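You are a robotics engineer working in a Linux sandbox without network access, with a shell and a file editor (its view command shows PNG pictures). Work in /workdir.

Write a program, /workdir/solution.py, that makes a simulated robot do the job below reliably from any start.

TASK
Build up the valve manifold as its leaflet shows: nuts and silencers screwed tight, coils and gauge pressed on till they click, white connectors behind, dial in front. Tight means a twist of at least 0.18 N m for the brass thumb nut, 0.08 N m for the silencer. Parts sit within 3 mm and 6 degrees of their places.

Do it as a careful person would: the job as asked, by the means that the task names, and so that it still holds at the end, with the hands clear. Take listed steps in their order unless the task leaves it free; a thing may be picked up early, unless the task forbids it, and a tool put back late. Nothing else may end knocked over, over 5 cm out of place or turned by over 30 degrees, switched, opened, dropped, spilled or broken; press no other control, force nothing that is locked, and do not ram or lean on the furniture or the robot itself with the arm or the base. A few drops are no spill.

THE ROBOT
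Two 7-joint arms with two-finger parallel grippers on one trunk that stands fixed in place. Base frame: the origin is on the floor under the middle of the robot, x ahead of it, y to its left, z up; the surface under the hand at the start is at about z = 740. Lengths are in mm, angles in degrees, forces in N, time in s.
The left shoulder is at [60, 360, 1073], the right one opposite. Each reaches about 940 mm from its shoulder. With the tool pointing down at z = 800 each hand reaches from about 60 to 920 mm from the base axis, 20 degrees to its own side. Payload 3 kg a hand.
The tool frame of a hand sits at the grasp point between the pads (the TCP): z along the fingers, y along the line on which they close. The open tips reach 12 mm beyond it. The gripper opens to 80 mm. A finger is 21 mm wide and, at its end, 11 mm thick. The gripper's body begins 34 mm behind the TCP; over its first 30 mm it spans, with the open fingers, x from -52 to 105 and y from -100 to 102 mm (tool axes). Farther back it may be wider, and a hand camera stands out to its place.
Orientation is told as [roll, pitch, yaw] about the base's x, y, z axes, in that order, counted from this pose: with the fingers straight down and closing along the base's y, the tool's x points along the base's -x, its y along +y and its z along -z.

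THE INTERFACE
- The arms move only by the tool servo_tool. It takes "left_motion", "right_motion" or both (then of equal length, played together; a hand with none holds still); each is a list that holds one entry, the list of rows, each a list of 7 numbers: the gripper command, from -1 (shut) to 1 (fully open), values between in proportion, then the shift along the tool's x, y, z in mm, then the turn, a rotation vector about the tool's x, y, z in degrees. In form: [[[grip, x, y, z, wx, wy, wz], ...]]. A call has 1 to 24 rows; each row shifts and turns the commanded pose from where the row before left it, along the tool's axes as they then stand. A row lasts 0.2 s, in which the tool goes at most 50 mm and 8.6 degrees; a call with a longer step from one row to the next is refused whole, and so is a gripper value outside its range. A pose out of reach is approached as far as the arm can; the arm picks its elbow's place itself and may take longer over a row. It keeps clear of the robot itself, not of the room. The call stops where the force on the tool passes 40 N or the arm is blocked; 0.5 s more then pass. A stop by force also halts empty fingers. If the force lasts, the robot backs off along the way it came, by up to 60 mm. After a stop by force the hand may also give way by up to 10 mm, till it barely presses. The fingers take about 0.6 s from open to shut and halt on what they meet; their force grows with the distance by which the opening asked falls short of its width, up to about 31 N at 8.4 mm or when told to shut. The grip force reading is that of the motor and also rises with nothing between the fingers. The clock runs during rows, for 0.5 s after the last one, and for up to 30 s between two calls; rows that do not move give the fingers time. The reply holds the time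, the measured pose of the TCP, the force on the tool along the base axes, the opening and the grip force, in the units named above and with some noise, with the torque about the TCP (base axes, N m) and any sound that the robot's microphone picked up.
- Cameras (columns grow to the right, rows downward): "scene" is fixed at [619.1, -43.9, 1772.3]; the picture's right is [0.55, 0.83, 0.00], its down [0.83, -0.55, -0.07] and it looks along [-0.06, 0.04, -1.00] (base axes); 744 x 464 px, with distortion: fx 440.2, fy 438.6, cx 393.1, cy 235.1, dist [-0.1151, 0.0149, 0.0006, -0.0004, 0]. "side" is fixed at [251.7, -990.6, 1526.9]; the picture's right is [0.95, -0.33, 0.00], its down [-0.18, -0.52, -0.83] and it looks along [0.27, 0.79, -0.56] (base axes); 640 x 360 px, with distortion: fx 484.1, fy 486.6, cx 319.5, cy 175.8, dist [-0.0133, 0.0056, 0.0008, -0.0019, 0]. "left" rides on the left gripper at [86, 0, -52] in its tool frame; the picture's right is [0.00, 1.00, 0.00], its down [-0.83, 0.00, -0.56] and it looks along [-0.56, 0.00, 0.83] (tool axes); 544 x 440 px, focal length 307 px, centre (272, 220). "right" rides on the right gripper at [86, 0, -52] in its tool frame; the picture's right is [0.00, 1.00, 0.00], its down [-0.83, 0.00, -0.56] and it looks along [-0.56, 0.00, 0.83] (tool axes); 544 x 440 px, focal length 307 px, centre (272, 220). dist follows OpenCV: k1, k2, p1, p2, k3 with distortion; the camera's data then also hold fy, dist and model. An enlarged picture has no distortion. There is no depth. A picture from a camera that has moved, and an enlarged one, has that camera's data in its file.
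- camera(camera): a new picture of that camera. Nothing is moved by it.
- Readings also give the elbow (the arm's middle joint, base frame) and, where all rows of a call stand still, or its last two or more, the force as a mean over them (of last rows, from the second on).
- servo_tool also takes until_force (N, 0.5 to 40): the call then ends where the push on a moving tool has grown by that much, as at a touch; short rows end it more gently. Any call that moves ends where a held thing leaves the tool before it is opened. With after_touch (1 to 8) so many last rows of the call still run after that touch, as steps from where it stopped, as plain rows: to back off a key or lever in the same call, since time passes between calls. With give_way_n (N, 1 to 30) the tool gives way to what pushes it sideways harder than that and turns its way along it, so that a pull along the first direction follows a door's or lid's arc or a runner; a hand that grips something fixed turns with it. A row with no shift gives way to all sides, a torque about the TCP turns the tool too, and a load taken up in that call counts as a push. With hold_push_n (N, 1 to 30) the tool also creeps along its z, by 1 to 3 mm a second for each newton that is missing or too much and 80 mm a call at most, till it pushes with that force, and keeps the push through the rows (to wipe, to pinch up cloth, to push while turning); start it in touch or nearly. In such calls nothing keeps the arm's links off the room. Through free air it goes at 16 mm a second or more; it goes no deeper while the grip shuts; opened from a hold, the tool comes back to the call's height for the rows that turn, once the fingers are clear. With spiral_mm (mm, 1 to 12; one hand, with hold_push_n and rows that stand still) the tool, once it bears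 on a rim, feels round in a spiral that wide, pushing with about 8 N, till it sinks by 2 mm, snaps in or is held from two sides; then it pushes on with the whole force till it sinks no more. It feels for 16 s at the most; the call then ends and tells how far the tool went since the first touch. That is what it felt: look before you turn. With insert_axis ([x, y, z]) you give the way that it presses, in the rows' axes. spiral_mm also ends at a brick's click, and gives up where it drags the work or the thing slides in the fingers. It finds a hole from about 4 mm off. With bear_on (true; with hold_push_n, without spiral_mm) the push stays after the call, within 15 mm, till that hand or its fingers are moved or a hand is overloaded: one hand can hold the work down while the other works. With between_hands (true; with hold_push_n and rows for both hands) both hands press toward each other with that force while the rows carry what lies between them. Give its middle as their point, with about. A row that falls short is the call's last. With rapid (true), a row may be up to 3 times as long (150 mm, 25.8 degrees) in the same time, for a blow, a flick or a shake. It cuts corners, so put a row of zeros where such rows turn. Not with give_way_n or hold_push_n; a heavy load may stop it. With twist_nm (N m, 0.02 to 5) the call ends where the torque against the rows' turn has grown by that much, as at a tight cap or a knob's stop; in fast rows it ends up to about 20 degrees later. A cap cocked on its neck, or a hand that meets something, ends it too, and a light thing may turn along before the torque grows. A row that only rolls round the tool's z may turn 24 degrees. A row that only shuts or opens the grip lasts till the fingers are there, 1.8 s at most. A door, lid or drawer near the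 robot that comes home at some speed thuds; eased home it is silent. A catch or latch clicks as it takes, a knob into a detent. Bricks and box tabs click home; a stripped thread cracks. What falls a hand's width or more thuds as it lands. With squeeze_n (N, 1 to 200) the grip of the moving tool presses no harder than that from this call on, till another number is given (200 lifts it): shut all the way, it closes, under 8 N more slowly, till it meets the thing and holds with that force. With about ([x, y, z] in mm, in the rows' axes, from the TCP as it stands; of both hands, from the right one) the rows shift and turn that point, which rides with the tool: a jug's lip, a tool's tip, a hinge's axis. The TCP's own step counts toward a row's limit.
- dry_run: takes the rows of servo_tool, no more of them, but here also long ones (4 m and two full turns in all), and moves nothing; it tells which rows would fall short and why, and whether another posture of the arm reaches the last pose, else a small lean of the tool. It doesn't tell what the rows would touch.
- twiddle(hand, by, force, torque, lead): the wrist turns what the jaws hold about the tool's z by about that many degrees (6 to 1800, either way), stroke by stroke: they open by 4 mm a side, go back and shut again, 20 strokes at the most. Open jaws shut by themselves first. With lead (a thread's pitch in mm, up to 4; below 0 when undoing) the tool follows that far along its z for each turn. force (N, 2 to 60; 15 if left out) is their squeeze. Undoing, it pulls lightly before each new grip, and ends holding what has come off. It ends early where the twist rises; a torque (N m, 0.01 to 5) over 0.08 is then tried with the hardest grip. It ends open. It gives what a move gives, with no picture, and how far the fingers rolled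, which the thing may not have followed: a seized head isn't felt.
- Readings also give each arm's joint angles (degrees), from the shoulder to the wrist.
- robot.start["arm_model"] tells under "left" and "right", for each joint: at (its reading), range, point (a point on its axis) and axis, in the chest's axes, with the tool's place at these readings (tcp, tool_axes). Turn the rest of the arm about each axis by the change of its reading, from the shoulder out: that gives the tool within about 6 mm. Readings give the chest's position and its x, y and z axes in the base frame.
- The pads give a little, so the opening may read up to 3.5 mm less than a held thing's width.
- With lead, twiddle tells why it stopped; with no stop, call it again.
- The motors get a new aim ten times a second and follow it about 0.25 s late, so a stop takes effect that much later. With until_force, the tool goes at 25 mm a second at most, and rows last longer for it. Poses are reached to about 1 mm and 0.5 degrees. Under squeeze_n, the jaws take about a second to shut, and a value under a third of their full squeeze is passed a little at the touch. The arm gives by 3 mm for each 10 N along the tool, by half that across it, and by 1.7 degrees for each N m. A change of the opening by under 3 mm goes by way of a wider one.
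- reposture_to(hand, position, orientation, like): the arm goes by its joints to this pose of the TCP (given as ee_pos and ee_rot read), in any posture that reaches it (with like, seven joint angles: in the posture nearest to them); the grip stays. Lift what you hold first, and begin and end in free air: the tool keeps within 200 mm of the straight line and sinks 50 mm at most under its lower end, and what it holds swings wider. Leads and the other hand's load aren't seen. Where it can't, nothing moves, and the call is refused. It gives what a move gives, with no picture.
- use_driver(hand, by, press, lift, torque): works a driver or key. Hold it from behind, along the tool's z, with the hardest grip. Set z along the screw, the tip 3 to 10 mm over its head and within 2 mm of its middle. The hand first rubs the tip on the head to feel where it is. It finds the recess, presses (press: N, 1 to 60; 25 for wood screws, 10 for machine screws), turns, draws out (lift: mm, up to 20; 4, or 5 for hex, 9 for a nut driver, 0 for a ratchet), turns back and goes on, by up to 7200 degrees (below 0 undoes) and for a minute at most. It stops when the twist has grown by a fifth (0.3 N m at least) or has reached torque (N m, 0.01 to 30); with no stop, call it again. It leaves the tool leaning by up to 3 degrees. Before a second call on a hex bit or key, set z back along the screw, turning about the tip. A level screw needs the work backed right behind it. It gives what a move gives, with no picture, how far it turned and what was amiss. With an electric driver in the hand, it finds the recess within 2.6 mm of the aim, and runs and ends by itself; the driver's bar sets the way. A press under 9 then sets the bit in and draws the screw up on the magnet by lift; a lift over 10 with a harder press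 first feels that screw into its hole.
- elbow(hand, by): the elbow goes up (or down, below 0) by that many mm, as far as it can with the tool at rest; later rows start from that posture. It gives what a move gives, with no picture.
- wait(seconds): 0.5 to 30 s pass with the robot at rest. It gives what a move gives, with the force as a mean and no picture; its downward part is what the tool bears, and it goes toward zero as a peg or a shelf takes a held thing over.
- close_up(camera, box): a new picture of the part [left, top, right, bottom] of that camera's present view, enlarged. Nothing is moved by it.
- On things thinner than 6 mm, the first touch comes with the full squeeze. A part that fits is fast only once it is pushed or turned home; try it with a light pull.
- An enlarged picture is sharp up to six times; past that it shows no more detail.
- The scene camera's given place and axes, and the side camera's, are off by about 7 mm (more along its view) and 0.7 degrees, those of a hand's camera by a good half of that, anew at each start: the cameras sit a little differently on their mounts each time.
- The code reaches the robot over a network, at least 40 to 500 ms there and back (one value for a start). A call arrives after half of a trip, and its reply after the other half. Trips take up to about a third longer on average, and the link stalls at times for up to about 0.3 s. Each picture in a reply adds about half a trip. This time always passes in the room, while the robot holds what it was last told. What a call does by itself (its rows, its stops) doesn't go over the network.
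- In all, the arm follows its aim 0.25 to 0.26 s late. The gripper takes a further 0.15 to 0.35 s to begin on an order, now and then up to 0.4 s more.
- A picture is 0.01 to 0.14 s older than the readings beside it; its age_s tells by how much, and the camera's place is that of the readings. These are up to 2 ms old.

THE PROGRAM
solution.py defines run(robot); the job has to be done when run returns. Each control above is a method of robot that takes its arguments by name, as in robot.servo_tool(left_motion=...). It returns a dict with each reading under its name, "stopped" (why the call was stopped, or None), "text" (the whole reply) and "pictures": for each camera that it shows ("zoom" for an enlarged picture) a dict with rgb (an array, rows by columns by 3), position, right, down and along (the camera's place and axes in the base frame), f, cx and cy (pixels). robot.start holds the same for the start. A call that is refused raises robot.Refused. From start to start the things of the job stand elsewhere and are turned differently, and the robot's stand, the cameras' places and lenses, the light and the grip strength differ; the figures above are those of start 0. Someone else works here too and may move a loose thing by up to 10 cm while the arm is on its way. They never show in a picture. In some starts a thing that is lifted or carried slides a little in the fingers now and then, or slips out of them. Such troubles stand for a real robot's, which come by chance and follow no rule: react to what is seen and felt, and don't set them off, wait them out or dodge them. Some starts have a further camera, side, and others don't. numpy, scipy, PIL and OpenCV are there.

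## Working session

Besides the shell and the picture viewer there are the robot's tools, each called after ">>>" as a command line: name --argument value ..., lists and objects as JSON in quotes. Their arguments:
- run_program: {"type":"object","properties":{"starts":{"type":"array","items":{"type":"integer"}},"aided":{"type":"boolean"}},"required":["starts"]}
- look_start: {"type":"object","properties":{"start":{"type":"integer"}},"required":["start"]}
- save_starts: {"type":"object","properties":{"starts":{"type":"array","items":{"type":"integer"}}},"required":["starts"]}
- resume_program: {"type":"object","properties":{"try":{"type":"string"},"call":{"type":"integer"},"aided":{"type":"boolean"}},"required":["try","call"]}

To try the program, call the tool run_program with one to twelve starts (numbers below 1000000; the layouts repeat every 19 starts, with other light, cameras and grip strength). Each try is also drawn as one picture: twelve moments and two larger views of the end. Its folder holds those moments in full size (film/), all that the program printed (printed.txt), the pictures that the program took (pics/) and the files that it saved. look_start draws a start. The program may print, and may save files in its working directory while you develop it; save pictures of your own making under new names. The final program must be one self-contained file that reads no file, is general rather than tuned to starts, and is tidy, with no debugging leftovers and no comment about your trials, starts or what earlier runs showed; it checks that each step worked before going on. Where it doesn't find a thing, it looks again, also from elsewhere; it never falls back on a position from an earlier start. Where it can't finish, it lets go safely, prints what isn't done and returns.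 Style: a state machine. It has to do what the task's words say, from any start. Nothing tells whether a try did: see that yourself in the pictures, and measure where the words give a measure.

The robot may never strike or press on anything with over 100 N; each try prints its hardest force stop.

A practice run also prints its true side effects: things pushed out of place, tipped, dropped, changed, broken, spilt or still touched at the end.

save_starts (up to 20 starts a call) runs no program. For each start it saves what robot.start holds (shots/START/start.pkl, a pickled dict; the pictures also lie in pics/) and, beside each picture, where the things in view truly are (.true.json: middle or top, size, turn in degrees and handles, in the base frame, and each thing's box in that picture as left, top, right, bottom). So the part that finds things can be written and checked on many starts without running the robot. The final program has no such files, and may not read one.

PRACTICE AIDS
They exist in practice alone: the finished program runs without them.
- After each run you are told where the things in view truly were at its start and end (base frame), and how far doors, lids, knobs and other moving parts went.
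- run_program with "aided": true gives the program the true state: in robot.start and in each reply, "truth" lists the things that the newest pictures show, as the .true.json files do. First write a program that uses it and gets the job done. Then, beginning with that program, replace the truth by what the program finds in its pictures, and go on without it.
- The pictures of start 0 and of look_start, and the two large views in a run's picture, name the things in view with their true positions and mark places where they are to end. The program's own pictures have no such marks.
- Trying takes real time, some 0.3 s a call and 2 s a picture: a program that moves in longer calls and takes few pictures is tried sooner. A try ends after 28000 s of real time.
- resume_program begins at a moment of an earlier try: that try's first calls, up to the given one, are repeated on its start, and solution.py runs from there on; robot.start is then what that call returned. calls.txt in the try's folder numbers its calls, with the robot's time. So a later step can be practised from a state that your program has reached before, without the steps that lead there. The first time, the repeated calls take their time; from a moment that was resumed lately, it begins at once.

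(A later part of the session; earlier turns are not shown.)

```bash
cd /workdir; cat src/70_job.py
```

```text
# ---------------------------------------------------------------- the job

MOST_SETBACKS = 12
CLICK_FORCE, FULL_SQUEEZE = 24.0, 200
# Yaw, pitch, distance and sideways offset of the pictures of the ports, for the left hand.
PORT_LOOKS = [(0, 25, 190, 85), (0, 10, 190, -85), (0, 20, 150, 0), (15, -15, 140, 0), (-90, 10, 160, 0), (-150, 0, 160, 0)]
# Place over the manifold and pitch of the pictures of the whole bench, for the left hand.
BENCH_LOOKS = [(0, 80, 10), (100, 80, 0), (110, 240, 0), (0, 240, 10)]
# The width across a screwed part, the height over its seat at which the TCP turns it, and the squeeze to tighten it.
TurningHold = collections.namedtuple("TurningHold", "width height squeeze")
TURNING_HOLDS = {"nut": TurningHold(25.4, 20.5, FULL_SQUEEZE), "silencer": TurningHold(21.8, 37.0, 22)}
THREAD_PITCH, NEAR_GAP, LEVEL_SLACK = 1.0, 1.0, 100.0


class Job:
    """A state machine: each state is a method that does one step, checks it and returns the next state."""

    def __init__(self, robot):
        self.robot = robot
        self.hands = [Hand(robot, side) for side in ("right", "left")]
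        self.hand = self.hands[0]
        self.scene, self.is_calibrated = Scene(shift(630, 0, TABLE_Z + MANIFOLD_HEIGHT)), False
        self.seat = self.part = self.plan = self.held = self.focus = self.stroke_ends = None
        self.surveys = self.attempts = self.turning_left = self.strain = 0
        self.setbacks, self.dead_ends = collections.Counter(), collections.Counter()

    def run(self):
        state = self.locate
        while state:
            try:
                state = state()
            except (Trouble, self.robot.Refused) as trouble:
                print(f"{state.__name__}: {trouble}")
                state = None if state == self.finish else self.recover

    # ------------------------------------------------------------ moves that several states share

    def go(self, hand, goal, grip=None):
        """Takes a hand over the parts to a raised pose, with the other one out of its way."""
        other = self.hands[hand is self.hands[0]]
        if distance(other.aim, other.park) > 10:
            self.travel(other, other.park, grip)
        if hand.is_wound_up() and not len(hand.load):
            self.travel(hand, hand.park, grip)
            hand.reposture()
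        self.travel(hand, goal, grip)

    def travel(self, hand, goal, grip):
        self.hand = hand
        self.back_off()
        hand.grip = hand.grip if grip is None else grip
        hand.move(*route(self.scene, hand, goal), step=25 if len(hand.load) else 40)

    def back_off(self):
        """Takes the hand up from among the parts: an empty one first along its fingers."""
        hand = self.hand
        if distance(hand.raised(hand.aim), hand.aim) > 6:
            hand.feel(shift(z=25) @ hand.aim if len(hand.load) else hand.aim @ shift(z=-BACK), 12, 5)
            hand.move(hand.raised(hand.aim), step=20)

    def come_down(self, hand, pose, opening):
        """Brings the fingers along their z to just before a pose among the parts."""
        back, near = pose @ shift(z=-BACK), pose @ shift(z=-7)
        self.go(hand, hand.raised(back), opening)
        if not hand.can_follow([back, pose]):
            raise Trouble(f"the {hand.side} hand can't take that pose")
        hand.move(back, step=15)
        hand.settle(back)
        if hand.feel(near, 4, 5):
            raise Trouble("the fingers met something on their way down")
        hand.settle(near)

    def observe(self, hand, pose, comes_first):
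        """Corrects the scene from two pictures of the part: from the given pose and from another side."""
        part = self.part
        self.focus = part.centre
        aside = viewpoint(self.scene, hand, apply(part.pose, part.shape.skin[::7]), self.scene.things(part), [pose], 200)
        views = []
        for place in (pose, aside) if comes_first else (aside, pose):
            self.go(hand, place, WIDE_OPEN)
            views.append(hand.look(part.centre, 2 * part.shape.radius + 60))
        review(self.scene, views, part)
        if part not in self.scene.parts:
            raise Trouble(f"the {part.kind} is not where it was expected")

    def count_setback(self):
        """Tells whether there have been too many of them over the present seat."""
        self.setbacks[self.seat] += 1
        return self.setbacks[self.seat] > MOST_SETBACKS

    # ------------------------------------------------------------ finding things

    def locate(self):
        for aside, hand in itertools.product((0, 220), self.hands):
            middle = vec(630, aside * hand.outward, TABLE_Z + MANIFOLD_HEIGHT)
            self.go(hand, hand.facing(middle, 330, tool_down(0, 12)))
            score, manifold = match_manifold(hand.look(), shift(*middle), (130, 200), np.arange(-20, 20.1, 1.5))
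            if score > 7:
                self.scene = Scene(placed(manifold, (*manifold[:2, 3], middle[2])))
                return self.calibrate
        raise Trouble("the manifold is not in sight")

    def calibrate(self):
        """Measures the manifold, and on its ports how the hands' cameras are mounted."""
        manifold, sightings = self.scene.manifold, []
        for hand in self.hands:
            middle, known = manifold[:3, 3], len(sightings)
            for yaw, pitch, away, aside in PORT_LOOKS:
                pose = hand.raised(hand.facing(middle + (0, aside * hand.outward, 0), away, tool_down(yaw * hand.outward, pitch)))
                if hand.reaches(pose):
                    self.go(hand, pose)
                    view = hand.look(middle, 150)
                    ports = port_pixels(view, match_manifold(view, manifold, (20, 20), np.arange(-3, 3.1))[1])
                    sightings += [(view, ports)] * (len(ports) >= 6)
            if len(sightings) < known + 3:
                raise Trouble("the manifold's ports don't show")
            manifold, misfit = adjust(sightings, manifold)
            if misfit > 0.4:
                raise Trouble("the pictures of the manifold disagree")
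        self.scene, self.is_calibrated = Scene(manifold), True
        return self.survey

    def survey(self):
        """Looks over the whole bench; each later time from other places."""
        scene, views = self.scene, []
        for hand in sorted(self.hands, key=lambda hand: hand is not self.hand):
            for x, y, pitch in BENCH_LOOKS:
                change = RANDOM.uniform(-1, 1, 3) * (40, 50, 45) * (self.surveys > 0)
                place = apply(scene.manifold, (x + change[0], y * hand.outward + change[1], 218))
                pose = placed(tool_down(change[2], pitch), place)
                while not is_clear(scene, hand, pose, 20) and pose[0, 3] > 400:
                    pose = shift(-10) @ pose
                self.go(hand, pose, WIDE_OPEN)
                views.append(hand.look())
            hand.lens.gain = colour_gain(views[-len(BENCH_LOOKS)], scene.manifold)
        leaflet = find_leaflet(scene.manifold, views)
        scene.leaflet = scene.leaflet if leaflet is None else leaflet
        take_stock(scene, views, True)
        self.surveys += 1
        if self.surveys > 1 or scene.rack is None:
            return self.choose
        self.focus = apply(scene.rack, (-20, -50, 0))
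        return self.search

    def search(self):
        """Looks from three sides at a crowded place, or one where something went amiss."""
        focus, self.focus = vec(*self.focus[:2], TABLE_Z + 10), None
        hand = min(self.hands, key=lambda hand: np.linalg.norm(hand.shoulder - focus) - 80 * (hand is self.hand))
        around = focus + plane_grid(*[np.arange(-90, 91, 30)] * 2).reshape(-1, 3)
        views = []
        for _ in range(3):
            self.go(hand, viewpoint(self.scene, hand, around, (), [view.tool for view in views], 240), WIDE_OPEN)
            views.append(hand.look())
        take_stock(self.scene, views, False)
        return self.choose

    # ------------------------------------------------------------ moving a part

    def choose(self):
        """Picks the leaflet's first open step, and the way to go about it."""
        scene, self.plan = self.scene, None
        self.seat = scene.next_seat()
        if self.seat is None:
            return self.inspect
        if self.count_setback():
            return self.finish
        self.part = scene.occupant(self.seat)
        if self.part:
            return self.start_screwing if self.seat.torque else self.press
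        if self.seat.kind == "coil":
            armatures = [apply(part.pose, (ARMATURE_X, 0, 24)) for part in scene.parts if part.kind.endswith("valve")]
            self.seat.pose[:2, 3] = min(armatures, key=lambda point: np.linalg.norm(point - self.seat.pose[:3, 3]))[:2]
        parts = scene.loose(self.seat.kind)
        if not parts:
            return self.survey
        scene.leeway = min(1.5 * (self.dead_ends[self.seat] // 2), 4.5)
        self.plan = next_plan(scene, self.hands, self.seat)
        if self.plan is None:
            self.dead_ends[self.seat] += 1
            self.focus = parts[self.setbacks[self.seat] % len(parts)].centre
            return self.search if self.dead_ends[self.seat] % 2 else self.survey
        return self.approach

    def approach(self):
        """Measures the part from close by, and fits the grasp to that."""
        hand, self.part, known = self.plan.hand, self.plan.part, len(self.scene.parts)
        self.observe(hand, hand.raised(self.plan.pick @ shift(z=-BACK)), False)
        if len(self.scene.parts) < known and self.setbacks[self.seat] < 2:
            return self.search
        if isinstance(self.plan, Slide):
            self.plan = best_slide(self.scene, [hand], self.part, ways=[self.plan.way / SLIP[self.part.kind]])
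            return self.slide if self.plan else self.choose
        self.plan = best_plan(self.scene, [hand], self.part, [self.plan.seat], self.plan.cost + 4)
        return self.grasp if self.plan else self.choose

    def slide(self):
        """Draws a flat part along the table with the shut fingertips."""
        plan, hand = self.plan, self.plan.hand
        self.come_down(hand, plan.pick, 0)
        if not hand.feel(shift(z=-6) @ plan.pick, 4, 1.5):
            raise Trouble(f"the fingertips missed the {plan.part.kind}")
        hand.play(hand.rows([shift(z=-1.6) @ hand.aim]))
        hand.feel(shift(*plan.way) @ hand.aim, 10, 3)
        self.focus = plan.part.centre + plan.way / 2
        plan.part.pose = shift(*(hand.pose - plan.pick)[:2, 3] / SLIP[plan.part.kind]) @ plan.part.pose
        return self.search

    def grasp(self):
        plan, hand = self.plan, self.plan.hand
        self.come_down(hand, plan.pick, plan.grasp.opening)
        hand.feel(plan.pick @ shift(z=0.8), 3, 1.5)
        if apply(inverse(plan.pick), hand.pose[:3, 3])[2] < -2.5:
            raise Trouble(f"the fingers did not get round the {plan.part.kind}")
        for squeeze in (5, FULL_SQUEEZE):
            hand.set_grip(0, squeeze_n=squeeze)
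        if not hand.holds(plan.grasp.width):
            raise Trouble(f"the fingers missed the {plan.part.kind}")
        miss = inverse(hand.pose) @ plan.pick
        self.held = shift(miss[0, 3], 0, miss[2, 3]) @ turn(y=rotation_vector(miss)[1]) @ inverse(plan.grasp.pose)
        self.scene.parts.remove(plan.part)
        return self.carry

    def carry(self):
        plan, hand = self.plan, self.plan.hand
        hand.load, self.attempts = apply(self.held, plan.part.shape.corners), 0
        for step in (plan.way_out + UP, 12 * UP):
            if hand.feel(shift(*step) @ hand.aim, 10, 3):
                self.held = None
                raise Trouble(f"the {plan.part.kind} did not come along")
        self.go(hand, hand.raised(plan.target @ inverse(self.held)))
        return self.let_go if plan.seat.is_spare else self.line_up

    def line_up(self):
        """Brings the part over its seat, and sees there how it sits in the fingers."""
        plan, hand, shape = self.plan, self.plan.hand, self.plan.part.shape
        self.attempts += 1
        above = shift(z=plan.seat.entry + 8) @ plan.target @ inverse(self.held)
        if hand.feel(above, 4, 5):
            hand.feel(shift(z=12) @ hand.aim, 8, 4)
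        if not hand.holds(plan.grasp.width):
            raise Trouble(f"the {plan.part.kind} slipped")
        view = hand.look(apply(hand.pose @ self.held, shape.centre), 2 * shape.radius + 30)
        seen = fit_held(shape, view.tool @ self.held, view, plan.grasp.contact)
        if seen.agreement < 0.6 * shape.least_agreement or self.attempts > 3:
            raise Trouble(f"the {plan.part.kind} can't be lined up")
        self.held = inverse(view.tool) @ seen.pose
        goal = shift(z=plan.seat.drop + 2.5) @ plan.target @ inverse(self.held)
        cloud = self.scene.cloud(plan.target[:3, 3])
        if twist(goal, above) > 5 and hand_cost(self.scene, hand, goal, cloud, plan.grasp.width, plan.grasp.width) == math.inf:
            raise Trouble(f"the {plan.part.kind} has turned too far in the fingers")
        return self.insert

    def insert(self):
        """Lowers the part by feel; where it rests on a rim, rubs it round in growing circles."""
        plan, hand, seat = self.plan, self.plan.hand, self.plan.seat
        goal = plan.target @ inverse(self.held)
        entry = shift(z=seat.entry) @ goal
        hand.sounds, seat.passes_done = "", 0
        hand.feel(entry, 4, 4)
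        hand.settle(entry)
        for radius in (0, 1.0, 1.6, 2.3, 3.0):
            if radius:
                hand.rub([apply(turn(z=angle), (radius, 0, 0)) for angle in range(0, 361, 30)] + [(0, 0)] * 2, 3)
            hand.feel(shift(z=-1.5) @ goal, 4, 1.5)
            if seat.height(hand.pose @ self.held) < seat.caught:
                break
        else:
            return self.line_up
        if "press" in seat.passes:
            hand.feel(shift(z=-CLICK_FORCE / 2) @ hand.aim, CLICK_FORCE, 1)
            seat.passes_done = int(self.has_clicked())
        return self.release

    def release(self):
        plan, hand = self.plan, self.plan.hand
        plan.part.pose = plan.target
        if plan.seat.torque:
            plan.part.pose = shift(z=plan.seat.drop) @ plan.target
        hand.play(hand.rows([shift(z=0.6) @ hand.aim]))
        hand.set_grip(plan.grasp.width + RELEASE)
        hand.load, self.held = NO_LOAD, None
        self.scene.parts.append(plan.part)
        return self.check

    def check(self):
        """Sees where the part has come to rest."""
        self.back_off()
        self.observe(self.hand, self.hand.aim, True)
        if self.seat.passes_done and self.seat.height(self.part.pose) > 2.2:
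            self.seat.passes_done -= 1
        return self.choose

    # ------------------------------------------------------------ fastening

    def has_clicked(self):
        return bool(re.search("snap|click", self.hand.sounds))

    def press(self):
        """Presses a part home with the shut fingertips."""
        top = apply(self.part.pose, self.part.shape.corners)[:, 2].max()
        position = vec(*self.part.pose[:2, 3], top + TIP)
        hand, first, last = free_yaws(self.scene, self.hands, self.part, shift(z=-3)[:3, 3] + position, 0, 0)
        pose = placed(tool_down(np.clip(0, last, first)), position)
        self.come_down(hand, pose, 0)
        hand.sounds = ""
        hand.feel(shift(z=-25) @ pose, 32, 1)
        self.seat.passes_done = int(self.has_clicked())
        return self.check

    def start_screwing(self):
        width, height, _ = TURNING_HOLDS[self.seat.kind]
        position = apply(self.seat.pose, (0, 0, height))
        hand, *yaws = free_yaws(self.scene, self.hands, self.part, position, width, width + 6)
        last_height = NEAR_GAP if self.seat.passes_left[0] == "near" else -1.5
        self.turning_left = 360 * (self.seat.height(self.part.pose) - last_height) / THREAD_PITCH
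        self.stroke_ends, self.strain, hand.sounds = yaws, 0, ""
        pose = placed(tool_down(yaws[0]), position)
        self.come_down(hand, pose, width + 6)
        if hand.feel(pose, 4, 2):
            raise Trouble(f"the fingers did not get round the {self.seat.kind}")
        return self.stroke

    def unwind(self):
        """Opens the fingers and rolls them back to the start of a stroke; returns the stroke's angle."""
        hand, hold = self.hand, TURNING_HOLDS[self.seat.kind]
        first, last = self.stroke_ends
        hand.set_grip(hold.width + 6)
        hand.roll(hand.lean_and_roll(hand.pose)[1] - first)
        hand.settle(placed(tool_down(first), apply(self.seat.pose, (0, 0, hold.height))))
        return first - last

    def take_hold(self, squeeze):
        self.hand.set_grip(0, squeeze_n=squeeze)
        if not self.hand.holds(TURNING_HOLDS[self.seat.kind].width):
            raise Trouble(f"the fingers missed the {self.seat.kind}")

    def stroke(self):
        """Runs the part down its thread with a light grip, till it meets what it clamps."""
        if self.turning_left > 0:
            sweep = min(self.unwind(), self.turning_left)
            self.take_hold(12)
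            if not self.hand.roll(sweep, twist_nm=0.08):
                self.turning_left -= sweep
                return self.stroke
        return {"near": self.end_pass, "level": self.slacken, "tighten": self.tighten}[self.seat.passes_left[0]]

    def slacken(self):
        """Turns a nut back a little, so that the other one can pull the bar level."""
        angle = min(self.unwind(), LEVEL_SLACK)
        self.hand.roll(angle)
        self.take_hold(FULL_SQUEEZE)
        self.hand.roll(-angle)
        return self.end_pass

    def tighten(self):
        """Turns on in small steps with a firm grip, till the twists felt are well over what counts as tight."""
        hand, seat = self.hand, self.seat
        sweep, idle = self.unwind(), hand.mean_torque()
        self.take_hold(TURNING_HOLDS[seat.kind].squeeze)
        step = fine = 16 * seat.torque
        while sweep > step:
            hand.roll(step)
            if "crack" in hand.sounds:
                self.setbacks[seat] = MOST_SETBACKS
                raise Trouble(f"the thread of the {seat.kind} cracked")
            torque = hand.torque - idle
            self.strain += max(torque / seat.torque - 1.15, 0)
            if self.strain > 1.5:
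                return self.end_pass
            sweep, self.turning_left = sweep - step, self.turning_left - step
            step = fine if torque > 0.6 * seat.torque else 3 * fine
        if self.turning_left < -400:
            raise Trouble(f"the {seat.kind} does not come tight")
        return self.stroke

    def end_pass(self):
        self.hand.set_grip(self.hand.opening + 6)
        self.part.pose = self.seat.pose.copy()
        self.seat.passes_done += 1
        return self.check

    # ------------------------------------------------------------ setbacks and the end

    def recover(self):
        """Decides what to do after a step that failed."""
        if self.plan:
            self.scene.shunned.append(self.plan.pick)
        is_loaded, self.held = self.held is not None and self.hand.opening > 1, None
        if self.count_setback() and self.setbacks[self.seat] > MOST_SETBACKS + 3:
            return self.finish
        return self.put_back if is_loaded else self.let_go

    def put_back(self):
        self.go(self.hand, self.hand.raised(shift(z=30) @ self.plan.pick))
        return self.let_go

    def let_go(self):
        """Lowers what the hand may hold till it rests, opens the fingers and withdraws."""
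        hand = self.hand
        if len(hand.load):
            self.focus = hand.pose[:3, 3]
            if hand.opening > 1:
                hand.feel(shift(z=TABLE_Z - hand.outline(hand.aim)[:, 2].min() - 3) @ hand.aim, 3, 3)
        if hand.grip == 0:
            hand.set_grip(hand.opening + 5)
        hand.load, self.held = NO_LOAD, None
        self.back_off()
        if not self.is_calibrated:
            return self.locate
        return self.survey if self.focus is None else self.search

    def inspect(self):
        """Looks the finished work over once more."""
        for y in (100, 0, -130):
            points = apply(self.scene.manifold, plane_grid([-20, 20], [y - 50, y, y + 50], 30).reshape(-1, 3))
            views = []
            for _ in range(2):
                self.go(self.hand, viewpoint(self.scene, self.hand, points, (), [view.tool for view in views], 200))
                views.append(self.hand.look())
            review(self.scene, views)
        return self.choose if self.scene.open_seats() else self.finish

    def finish(self):
        for seat in self.scene.open_seats():
            place = apply(inverse(self.scene.manifold), seat.pose[:3, 3]).round()
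            print(f"not done: the {seat.kind} at {place} on the manifold")
        if not self.scene.open_seats():
            print("the manifold is built up")
        self.go(self.hand, self.hand.park, WIDE_OPEN)


def run(robot):
    Job(robot).run()
```

```bash
cd /workdir; cat src/60_hand.py src/45_scene.py
```

```text
# ---------------------------------------------------------------- hands

SAFE_Z = 845.0
TIP, PAD_HALF, WIDE_OPEN = 12.0, 10.5, 80.0
# A finger is thin from its tip to the knuckle, and thick behind that.
THIN, THICK, KNUCKLE = 11.8, 22.4, -5.0
BODY_BOXES = np.array([[(-30, 30), (-102, 102), (-110, -33)], [(-52, -28), (-16, 16), (-82, -44)],
                       [(70, 108), (-16, 16), (-85, -47)], [(30, 75), (-8, 8), (-112, -66)],
                       [(-72, 72), (-72, 72), (-150, -112)], [(-50, 50), (-50, 50), (-300, -105)]], float)
BODY_BALLS, BALL_RADIUS = np.array([(0, -55, -72.0), (0, 55, -79.5)]), 50.0
BODY_POINTS = np.concatenate([box(*sides).skin(25) for sides in BODY_BOXES])
NO_LOAD = np.zeros((0, 3))
# The share of a hand's miss that is taken for drift of its aim; the rest is the joints' coarseness.
DRIFT_GAIN = 0.3


def finger_points(opening):
    half = opening / 2
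    return np.array([(x, sign * y, z) for x in (-PAD_HALF, PAD_HALF) for sign in (-1, 1)
                     for y, z in ((half, TIP), (half + THIN, TIP), (half + THICK, KNUCKLE))])


class Hand:
    """One arm with its gripper and camera."""

    def __init__(self, robot, side):
        self.robot, self.side = robot, side
        self.outward = 1 if side == "left" else -1
        self.shoulder = np.array(robot.start["chest position"]) + robot.start["arm_model"][side]["point"][0]
        self.balls = BODY_BALLS * (1, self.outward, 1)
        self.park = placed(tool_down(), (450, 400 * self.outward, 1000))
        self.lens, self.sounds, self.load = Lens(), "", NO_LOAD
        self.read(robot.start)
        self.aim, self.grip, self.first_joints = self.pose.copy(), WIDE_OPEN, self.joints

    def read(self, reply):
        self.pose = shift(*reply[self.side + "_ee_pos"])
        angles = Rotation.from_euler("xyz", reply[self.side + "_ee_rot"], degrees=True)
        self.pose[:3, :3] = angles.as_matrix() @ DOWN[:3, :3]
        self.opening = reply[self.side + "_gripper_width"]
        self.joints = [float(angle) for angle in reply[self.side + "_joint angles"]]
        self.torque = reply[self.side + "_wrist_torque"][2]
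        self.stopped = reply.get("stopped")
        self.sounds += "".join(re.findall(r"^heard:.*", reply["text"], re.MULTILINE))

    def lean_and_roll(self, pose):
        """An orientation as a lean from straight down and a yaw, and the middle of the wrist's range of yaws."""
        lean = swing(-UP, pose[:3, 2])
        yaw = heading(-(turn(*-lean) @ pose)[:3, 0])
        middle = heading(pose[:3, 3] - self.shoulder) - 45 * self.outward
        return lean, (yaw - middle + 180) % 360 - 180 + middle, middle

    def reaches(self, pose):
        _, yaw, middle = self.lean_and_roll(pose)
        wrist = apply(inverse(pose @ shift(z=-210)), self.shoulder)
        stretch = math.hypot(math.hypot(wrist[0], wrist[1]) - 88, wrist[2])
        return stretch < 708 and abs(yaw - middle) < 152

    def outline(self, pose):
        """Points on the hand, its open fingers and what it carries."""
        return apply(pose, np.concatenate([BODY_POINTS, finger_points(WIDE_OPEN), self.load]))

    def raised(self, pose):
        """The pose, lifted if need be till the hand and its load clear all the parts."""
        return shift(z=max(SAFE_Z - self.outline(pose)[:, 2].min(), 0)) @ pose

    def facing(self, point, away, orientation):
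        """The pose in which the camera has the point in its middle, that far away."""
        camera = placed(orientation, 0) @ self.lens.mount
        return placed(orientation, point - away * camera[:3, 2] - camera[:3, 3])

    def path(self, poses, step, angle=7.5, ease=False):
        """Poses in short steps from the present aim through the given ones; with ease, the last grow shorter."""
        for start, end in zip([self.aim, *poses], poses):
            (lean0, yaw0, _), (lean1, yaw1, _) = self.lean_and_roll(start), self.lean_and_roll(end)
            turning = np.linalg.norm(lean1 - lean0) + abs(yaw1 - yaw0)
            count = math.ceil(max(distance(start, end) / step, turning / angle, 0.5))
            shares = np.arange(1, count + 1.0)
            if ease and end is poses[-1]:
                shares = np.r_[shares[:-1], count - vec(0.45, 0.15, 0.03, 0)]
            for share in shares / count:
                yield placed(turn(*(lean0 + share * (lean1 - lean0))) @ tool_down(yaw0 + share * (yaw1 - yaw0)),
                             start[:3, 3] + share * (end - start)[:3, 3])

    def row(self, *change):
        return [float(value) for value in (2 * self.grip / WIDE_OPEN - 1, *(change or [0] * 6))]

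    def rows(self, path):
        poses = [self.aim, *path]
        changes = [inverse(start) @ end for start, end in zip(poses, poses[1:])]
        return [self.row(*change[:3, 3], *rotation_vector(change)) for change in changes]

    def play(self, rows, **options):
        """Runs rows of any number; tells whether they were stopped."""
        for first in range(0, len(rows), 24):
            batch = rows[first:first + 24]
            self.read(self.robot.servo_tool(**{self.side + "_motion": [batch]}, **options))
            for row in batch:
                self.aim = self.aim @ shift(*row[1:4]) @ turn(*row[4:])
            if self.stopped:
                self.aim = self.pose.copy()
                break
        return bool(self.stopped)

    def can_follow(self, poses):
        rows = self.rows(self.path(poses, 250, 70))
        return "short" not in self.robot.dry_run(**{self.side + "_motion": [rows]})["text"]

    def move(self, *poses, step=40.0):
        """Goes through these poses in free air and comes to rest at the last."""
        goal = poses[-1]
        if not self.play(self.rows(self.path(poses, step, ease=True)) + [self.row()] * 2):
            self.aim = blend(self.aim, self.pose, DRIFT_GAIN)
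            self.settle(goal, 1.8)
        if self.stopped or distance(self.pose, goal) > 5 or twist(self.pose, goal) > 3:
            raise Trouble(f"the {self.side} hand did not get to {goal[:3, 3].round()}")

    def is_wound_up(self):
        """Whether the arm's free joints have crept toward their ends."""
        return max(abs(self.joints[0]), abs(self.joints[2])) > 115

    def reposture(self):
        """Takes the parked arm back to the posture that it began with."""
        self.read(self.robot.reposture_to(hand=self.side, position=self.park[:3, 3].tolist(),
                                          orientation=[0, 0, 0], like=self.first_joints))
        self.aim = self.pose.copy()

    def settle(self, goal, tolerance=1.1):
        """Takes out what is left between the hand and a pose close by."""
        for _ in range(3):
            if self.stopped or max(distance(self.pose, goal), 2 * twist(self.pose, goal)) < tolerance:
                break
            self.aim = blend(self.aim, self.pose, 0.5)
            self.feel(goal, 8, 4)

    def feel(self, goal, force, step):
        """Creeps toward a pose; tells whether the hand met something on the way."""
        start, line = self.aim, (goal - self.aim)[:3, 3]
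        if not self.play(self.rows(self.path([goal], step)) + [self.row()], until_force=force):
            self.aim = blend(self.aim, self.pose, DRIFT_GAIN)
        elif "row's line" in self.stopped:
            self.aim = blend(start, goal, np.clip((self.pose - start)[:3, 3] @ line / (line @ line + 1e-6), 0, 1))
        return bool(self.stopped)

    def rub(self, offsets, push):
        """Goes through level offsets from the present aim while pushing straight down."""
        path = [shift(*offset[:2]) @ self.aim for offset in offsets]
        downward = [float(value) for value in -self.aim[2, :3]]
        if not self.play(self.rows(path), hold_push_n=push, insert_axis=downward):
            self.aim[2, 3] = self.pose[2, 3]

    def roll(self, angle, **options):
        """Turns about the tool's z, clockwise from behind; tells whether that was stopped."""
        count = math.ceil(abs(angle) / 20 + 1e-6)
        return self.play([self.row(0, 0, 0, 0, 0, angle / count)] * count, **options)

    def mean_torque(self):
        readings = []
        for _ in range(4):
            self.play([self.row()] * 2)
            readings.append(self.torque)
        return np.mean(readings)

    def set_grip(self, opening, **options):
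        self.grip = min(opening, WIDE_OPEN)
        self.play([self.row()] * 3, **options)

    def holds(self, width):
        return width - 3.5 < self.opening < width + 1.5

    def look(self, point=None, span=None):
        """A picture; with a point, enlarged so that it shows span mm around it."""
        if point is None:
            picture = self.robot.camera(camera=self.side)["pictures"][self.side]
        else:
            local = apply(inverse(self.pose @ self.lens.mount), point)
            size = PICTURE_SIZE * np.clip(span * FOCAL / local[2] / PICTURE_SIZE[1], 1 / 6, 0.98)
            corner = np.clip((PICTURE_SIZE - size) / 2 + FOCAL * local[:2] / local[2], 0, PICTURE_SIZE - size)
            edges = [int(value) for value in (*corner, *(corner + size))]
            picture = self.robot.close_up(camera=self.side, box=edges)["pictures"]["zoom"]
        axes = np.stack([picture[name] for name in ("right", "down", "along")], axis=1)
        tool = np.eye(4)
        tool[:3, :3] = Rotation.from_matrix(axes @ CAMERA_IN_TOOL[:3, :3].T).as_matrix()
        tool[:3, 3] = picture["position"] - apply(tool, CAMERA_IN_TOOL[:3, 3])
        return View(self.lens, tool, self.opening, picture)


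# ---------------------------------------------------------------- routes and viewpoints

def leaflet_room(scene, hand, pose, points):
    return min(scene.leaflet_gap(points), scene.leaflet_gap(apply(pose, hand.balls)) - BALL_RADIUS)


def is_clear(scene, hand, pose, margin):
    """Whether the hand reaches a pose, above the parts and off the leaflet."""
    points = hand.outline(pose)
    return hand.reaches(pose) and points[:, 2].min() > SAFE_Z - 8 and leaflet_room(scene, hand, pose, points) > margin


def route(scene, hand, goal):
    """Waypoints from one raised pose to another."""
    ends = [leaflet_room(scene, hand, pose, hand.outline(pose)) for pose in (hand.aim, goal)]
    margin = min(20, min(ends) - 1)
    for back, rise in ((0, 0), (0, 30), (45, 0), (45, 40), (100, 50), (170, 80)):
        detour = shift(-back, 0, rise)
        way = [detour @ hand.aim, detour @ goal, goal] if back or rise else [goal]
        if all(is_clear(scene, hand, pose, margin) for pose in list(hand.path(way, 30, 12))[1:-1]):
            return way
    raise Trouble(f"no way for the {hand.side} hand to {goal[:3, 3].round()}")


def viewpoint(scene, hand, points, others, taken, away):
    """A pose from which the hand's camera sees most of the points, and otherwise than from the poses taken."""
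    centre, options = points.mean(axis=0), []
    sights = [(pose @ hand.lens.mount)[:3, 3] - centre for pose in taken]
    near_yaw = hand.lean_and_roll(taken[0] if taken else hand.aim)[1]
    for yaw, pitch in itertools.product(range(-150, 151, 30), (-22, 0, 22)):
        pose = hand.raised(hand.facing(centre, away, tool_down(yaw, pitch)))
        if is_clear(scene, hand, pose, 20):
            view = View(hand.lens, pose, WIDE_OPEN)
            apart = min((angle_between(view.camera[:3, 3] - centre, sight) for sight in sights), default=90)
            turning = abs(hand.lean_and_roll(pose)[1] - near_yaw)
            options.append((2.5 * ramp(apart, 38, 10) - 3 * in_sight(view, points, others).mean()
                            + turning / 250 + abs(pitch) / 100 + RANDOM.uniform(0, 0.15), pose))
    if not options:
        raise Trouble(f"the {hand.side} hand can't look at {centre.round()}")
    return min(options, key=lambda option: option[0])[1]


# ---------------------------------------------------------------- what is known about the bench

BENCH_FRONT = -112.0


@dataclasses.dataclass(eq=False)
class Part:
    kind: str
    pose: np.ndarray

    @property
    def shape(self):
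        return SHAPES[self.kind]

    @property
    def centre(self):
        return apply(self.pose, self.shape.centre)


@dataclasses.dataclass(eq=False)
class Seat:
    """A place for a part, and how the part goes in; the heights count from the place."""

    kind: str
    pose: np.ndarray
    entry: float            # the part is lowered by feel from here
    drop: float             # it may be let go from here
    caught: float           # under this it has gone in, and isn't stopped by a rim
    passes: tuple = ()      # the steps that fasten the part once it is in
    torque: float = 0.0     # N m at which a screwed part counts as tight
    cost: float = 0.0
    is_spare: bool = False
    passes_done: int = 0

    @property
    def passes_left(self):
        return self.passes[self.passes_done:]

    def height(self, pose):
        return pose[2, 3] - self.pose[2, 3]

    def holds(self, part):
        """Whether the part sits here, or waits here to be pressed or screwed home."""
        aside = np.linalg.norm(part.pose[:2, 3] - self.pose[:2, 3])
        highest = self.caught if self.passes_left else 2.2
        if part.kind != self.kind or aside > 2.2 or not -2.2 < self.height(part.pose) < highest:
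            return False
        if self.torque:
            return angle_between(part.pose[:3, 2], UP) < (12 if self.passes_left else 5)
        return min(twist(part.pose @ twin, self.pose) for twin in twins(self.kind)) < 4.5


def leaflet_seats(manifold):
    """The seats in the order in which the leaflet fills them.

    A nut screwed down alone would tip the bar up over the nearest valve, so the nuts take turns:
    one is run near to the bar, the other levels it, and then each is tightened.
    """
    def seats(kinds, places, *details):
        return [Seat(kind, manifold @ shift(*place), *details) for kind, place in zip(kinds, places)]

    return (seats(["gasket"] * 4, [(0, y, 0) for y in STATIONS], 11, 4, 6)
            + seats(["blue valve", "yellow valve", "block", "red valve"], [(0, y, 2) for y in STATIONS], 9, 2, 4.5)
            + seats(["bar"], [(STUD_X, 0, 26)], 22, 0, 3)
            + seats(["nut"], [(STUD_X, STUD_Y, 34)], 14, 6, 8.7, ("level", "tighten"), 0.18)
            + seats(["nut"], [(STUD_X, -STUD_Y, 34)], 14, 6, 8.7, ("near", "tighten"), 0.18)
            + seats(["coil"] * 3, [(ARMATURE_X, STATIONS[k], 26) for k in (0, 1, 3)], 21, 0, 9, ("press",))
            + seats(["gauge"], SOCKETS[:1], 16, 0, 5, ("press",))
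            + seats(["silencer"] * 2, SOCKETS[1:], 12, 3, 6.5, ("tighten",), 0.08))


def overlap(shape, pose, other, other_pose, grow):
    """The share of a shape's skin that lies within another shape grown by that much."""
    if np.linalg.norm(apply(pose, shape.centre) - apply(other_pose, other.centre)) > shape.radius + other.radius:
        return 0.0
    return float(np.mean(other.gap(apply(inverse(other_pose) @ pose, shape.skin[::3])) < grow))


def leaflet_pose(manifold, foot):
    return manifold @ shift(foot, 0, -MANIFOLD_HEIGHT) @ turn(y=LEAFLET_LEAN)


class Scene:
    """The fixed things and the parts, where they were last seen."""

    def __init__(self, manifold):
        self.manifold, self.seats = manifold, leaflet_seats(manifold)
        self.rack, self.leaflet = None, leaflet_pose(manifold, 200)
        self.parts, self.shunned = [], []
        self.leeway = 0.0   # how far a hand may be planned into things, to be tried by feel

    def occupant(self, seat):
        return next((part for part in self.parts if seat.holds(part)), None)

    def open_seats(self):
        return [seat for seat in self.seats if seat.passes_left or not self.occupant(seat)]

    def next_seat(self):
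        seats = self.open_seats()
        if seats and seats[0].kind == "nut":
            nuts = [seat for seat in seats if seat.kind == "nut"]
            return min(nuts, key=lambda seat: (bool(self.occupant(seat)), seat.passes_done, "near" not in seat.passes))
        return next(iter(seats), None)

    def loose(self, kind=None):
        return [part for part in self.parts
                if kind in (None, part.kind) and not any(seat.holds(part) for seat in self.seats)]

    def stands(self, shape):
        """The poses, other than on the table, in which a shape can stand upright."""
        poses = [seat.pose for seat in self.seats if SHAPES[seat.kind] is shape]
        if self.rack is not None and shape in (SHAPES["gauge"], SHAPES["silencer"]):
            poses += [self.rack @ shift(*hole) for hole in RACK_HOLES]
        return poses

    def floors(self, shape, pose):
        return {stand[2, 3] for stand in self.stands(shape) if distance(stand, pose) < 7}

    def things(self, *without):
        fixed = [(MANIFOLD, self.manifold)] + ([] if self.rack is None else [(RACK, self.rack)])
        return fixed + [(part.shape, part.pose) for part in self.parts if part not in without]

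    def cloud(self, centre, *without):
        """Points on all the things that a hand at this place could meet."""
        points = np.concatenate([apply(pose, shape.hull) for shape, pose in self.things(*without)])
        away = np.linalg.norm(points - centre, axis=1)
        return points[(away < np.where(points[:, 2] > TABLE_Z + 12, 170, 100)) & (points[:, 2] > TABLE_Z + 1)]

    def gaps(self, points, *without):
        """How far each point is from the nearest thing, as far as that is under 10 mm."""
        middle = points.mean(axis=0)
        spread = np.linalg.norm(points - middle, axis=1).max()
        gaps = [LEAFLET.gap(apply(inverse(self.leaflet), points))]
        for shape, pose in self.things(*without):
            local, centre = apply(inverse(pose), points), apply(inverse(pose), middle)
            gaps += [solid.gap(local) for solid in shape.solids if solid.gap(centre) < spread + 10]
        return np.min(gaps, axis=0)

    def is_free(self, shape, pose, limit=0.15):
        """Whether a shape in this pose is on the bench and takes room that nothing else has."""
        if apply(inverse(self.manifold) @ pose, shape.centre)[0] < BENCH_FRONT:
            return False
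        stands = (MANIFOLD, RACK) if self.floors(shape, pose) else ()
        return all(overlap(shape, pose, other, other_pose, 0.6) < limit + 0.35 if other is shape
                   else overlap(shape, pose, other, other_pose, -1.5) < limit
                   for other, other_pose in self.things() + [(LEAFLET, self.leaflet)] if other not in stands)

    def abroad(self, points):
        """From 0 to 1, how far points lie out among the neighbours' things."""
        y = apply(inverse(self.manifold), points)[..., 1]
        return ramp(y, -335, -400) + ramp(y, 260, 350)

    def plausibility(self, shape, pose):
        """From 0 to 1, how likely a shape is to lie like this."""
        skin = apply(pose, shape.skin)
        is_flat = (shape.rests @ pose[2, :3] > 0.996) & (skin[:, 2].min() < TABLE_Z + 1.5)
        gap = self.gaps(skin).min()
        support = 1.0 if is_flat[0] else 0.9 if is_flat.any() or gap < 2.5 else 0.75
        clash = ramp(gap, -1.5, -4) if pose[2, 2] < 0.99 else 0
        return support * (1 - 0.15 * self.abroad(pose[:3, 3])) * (1 - 0.3 * clash)

    def leaflet_gap(self, points):
        return LEAFLET.gap(apply(inverse(self.leaflet), points)).min()
```

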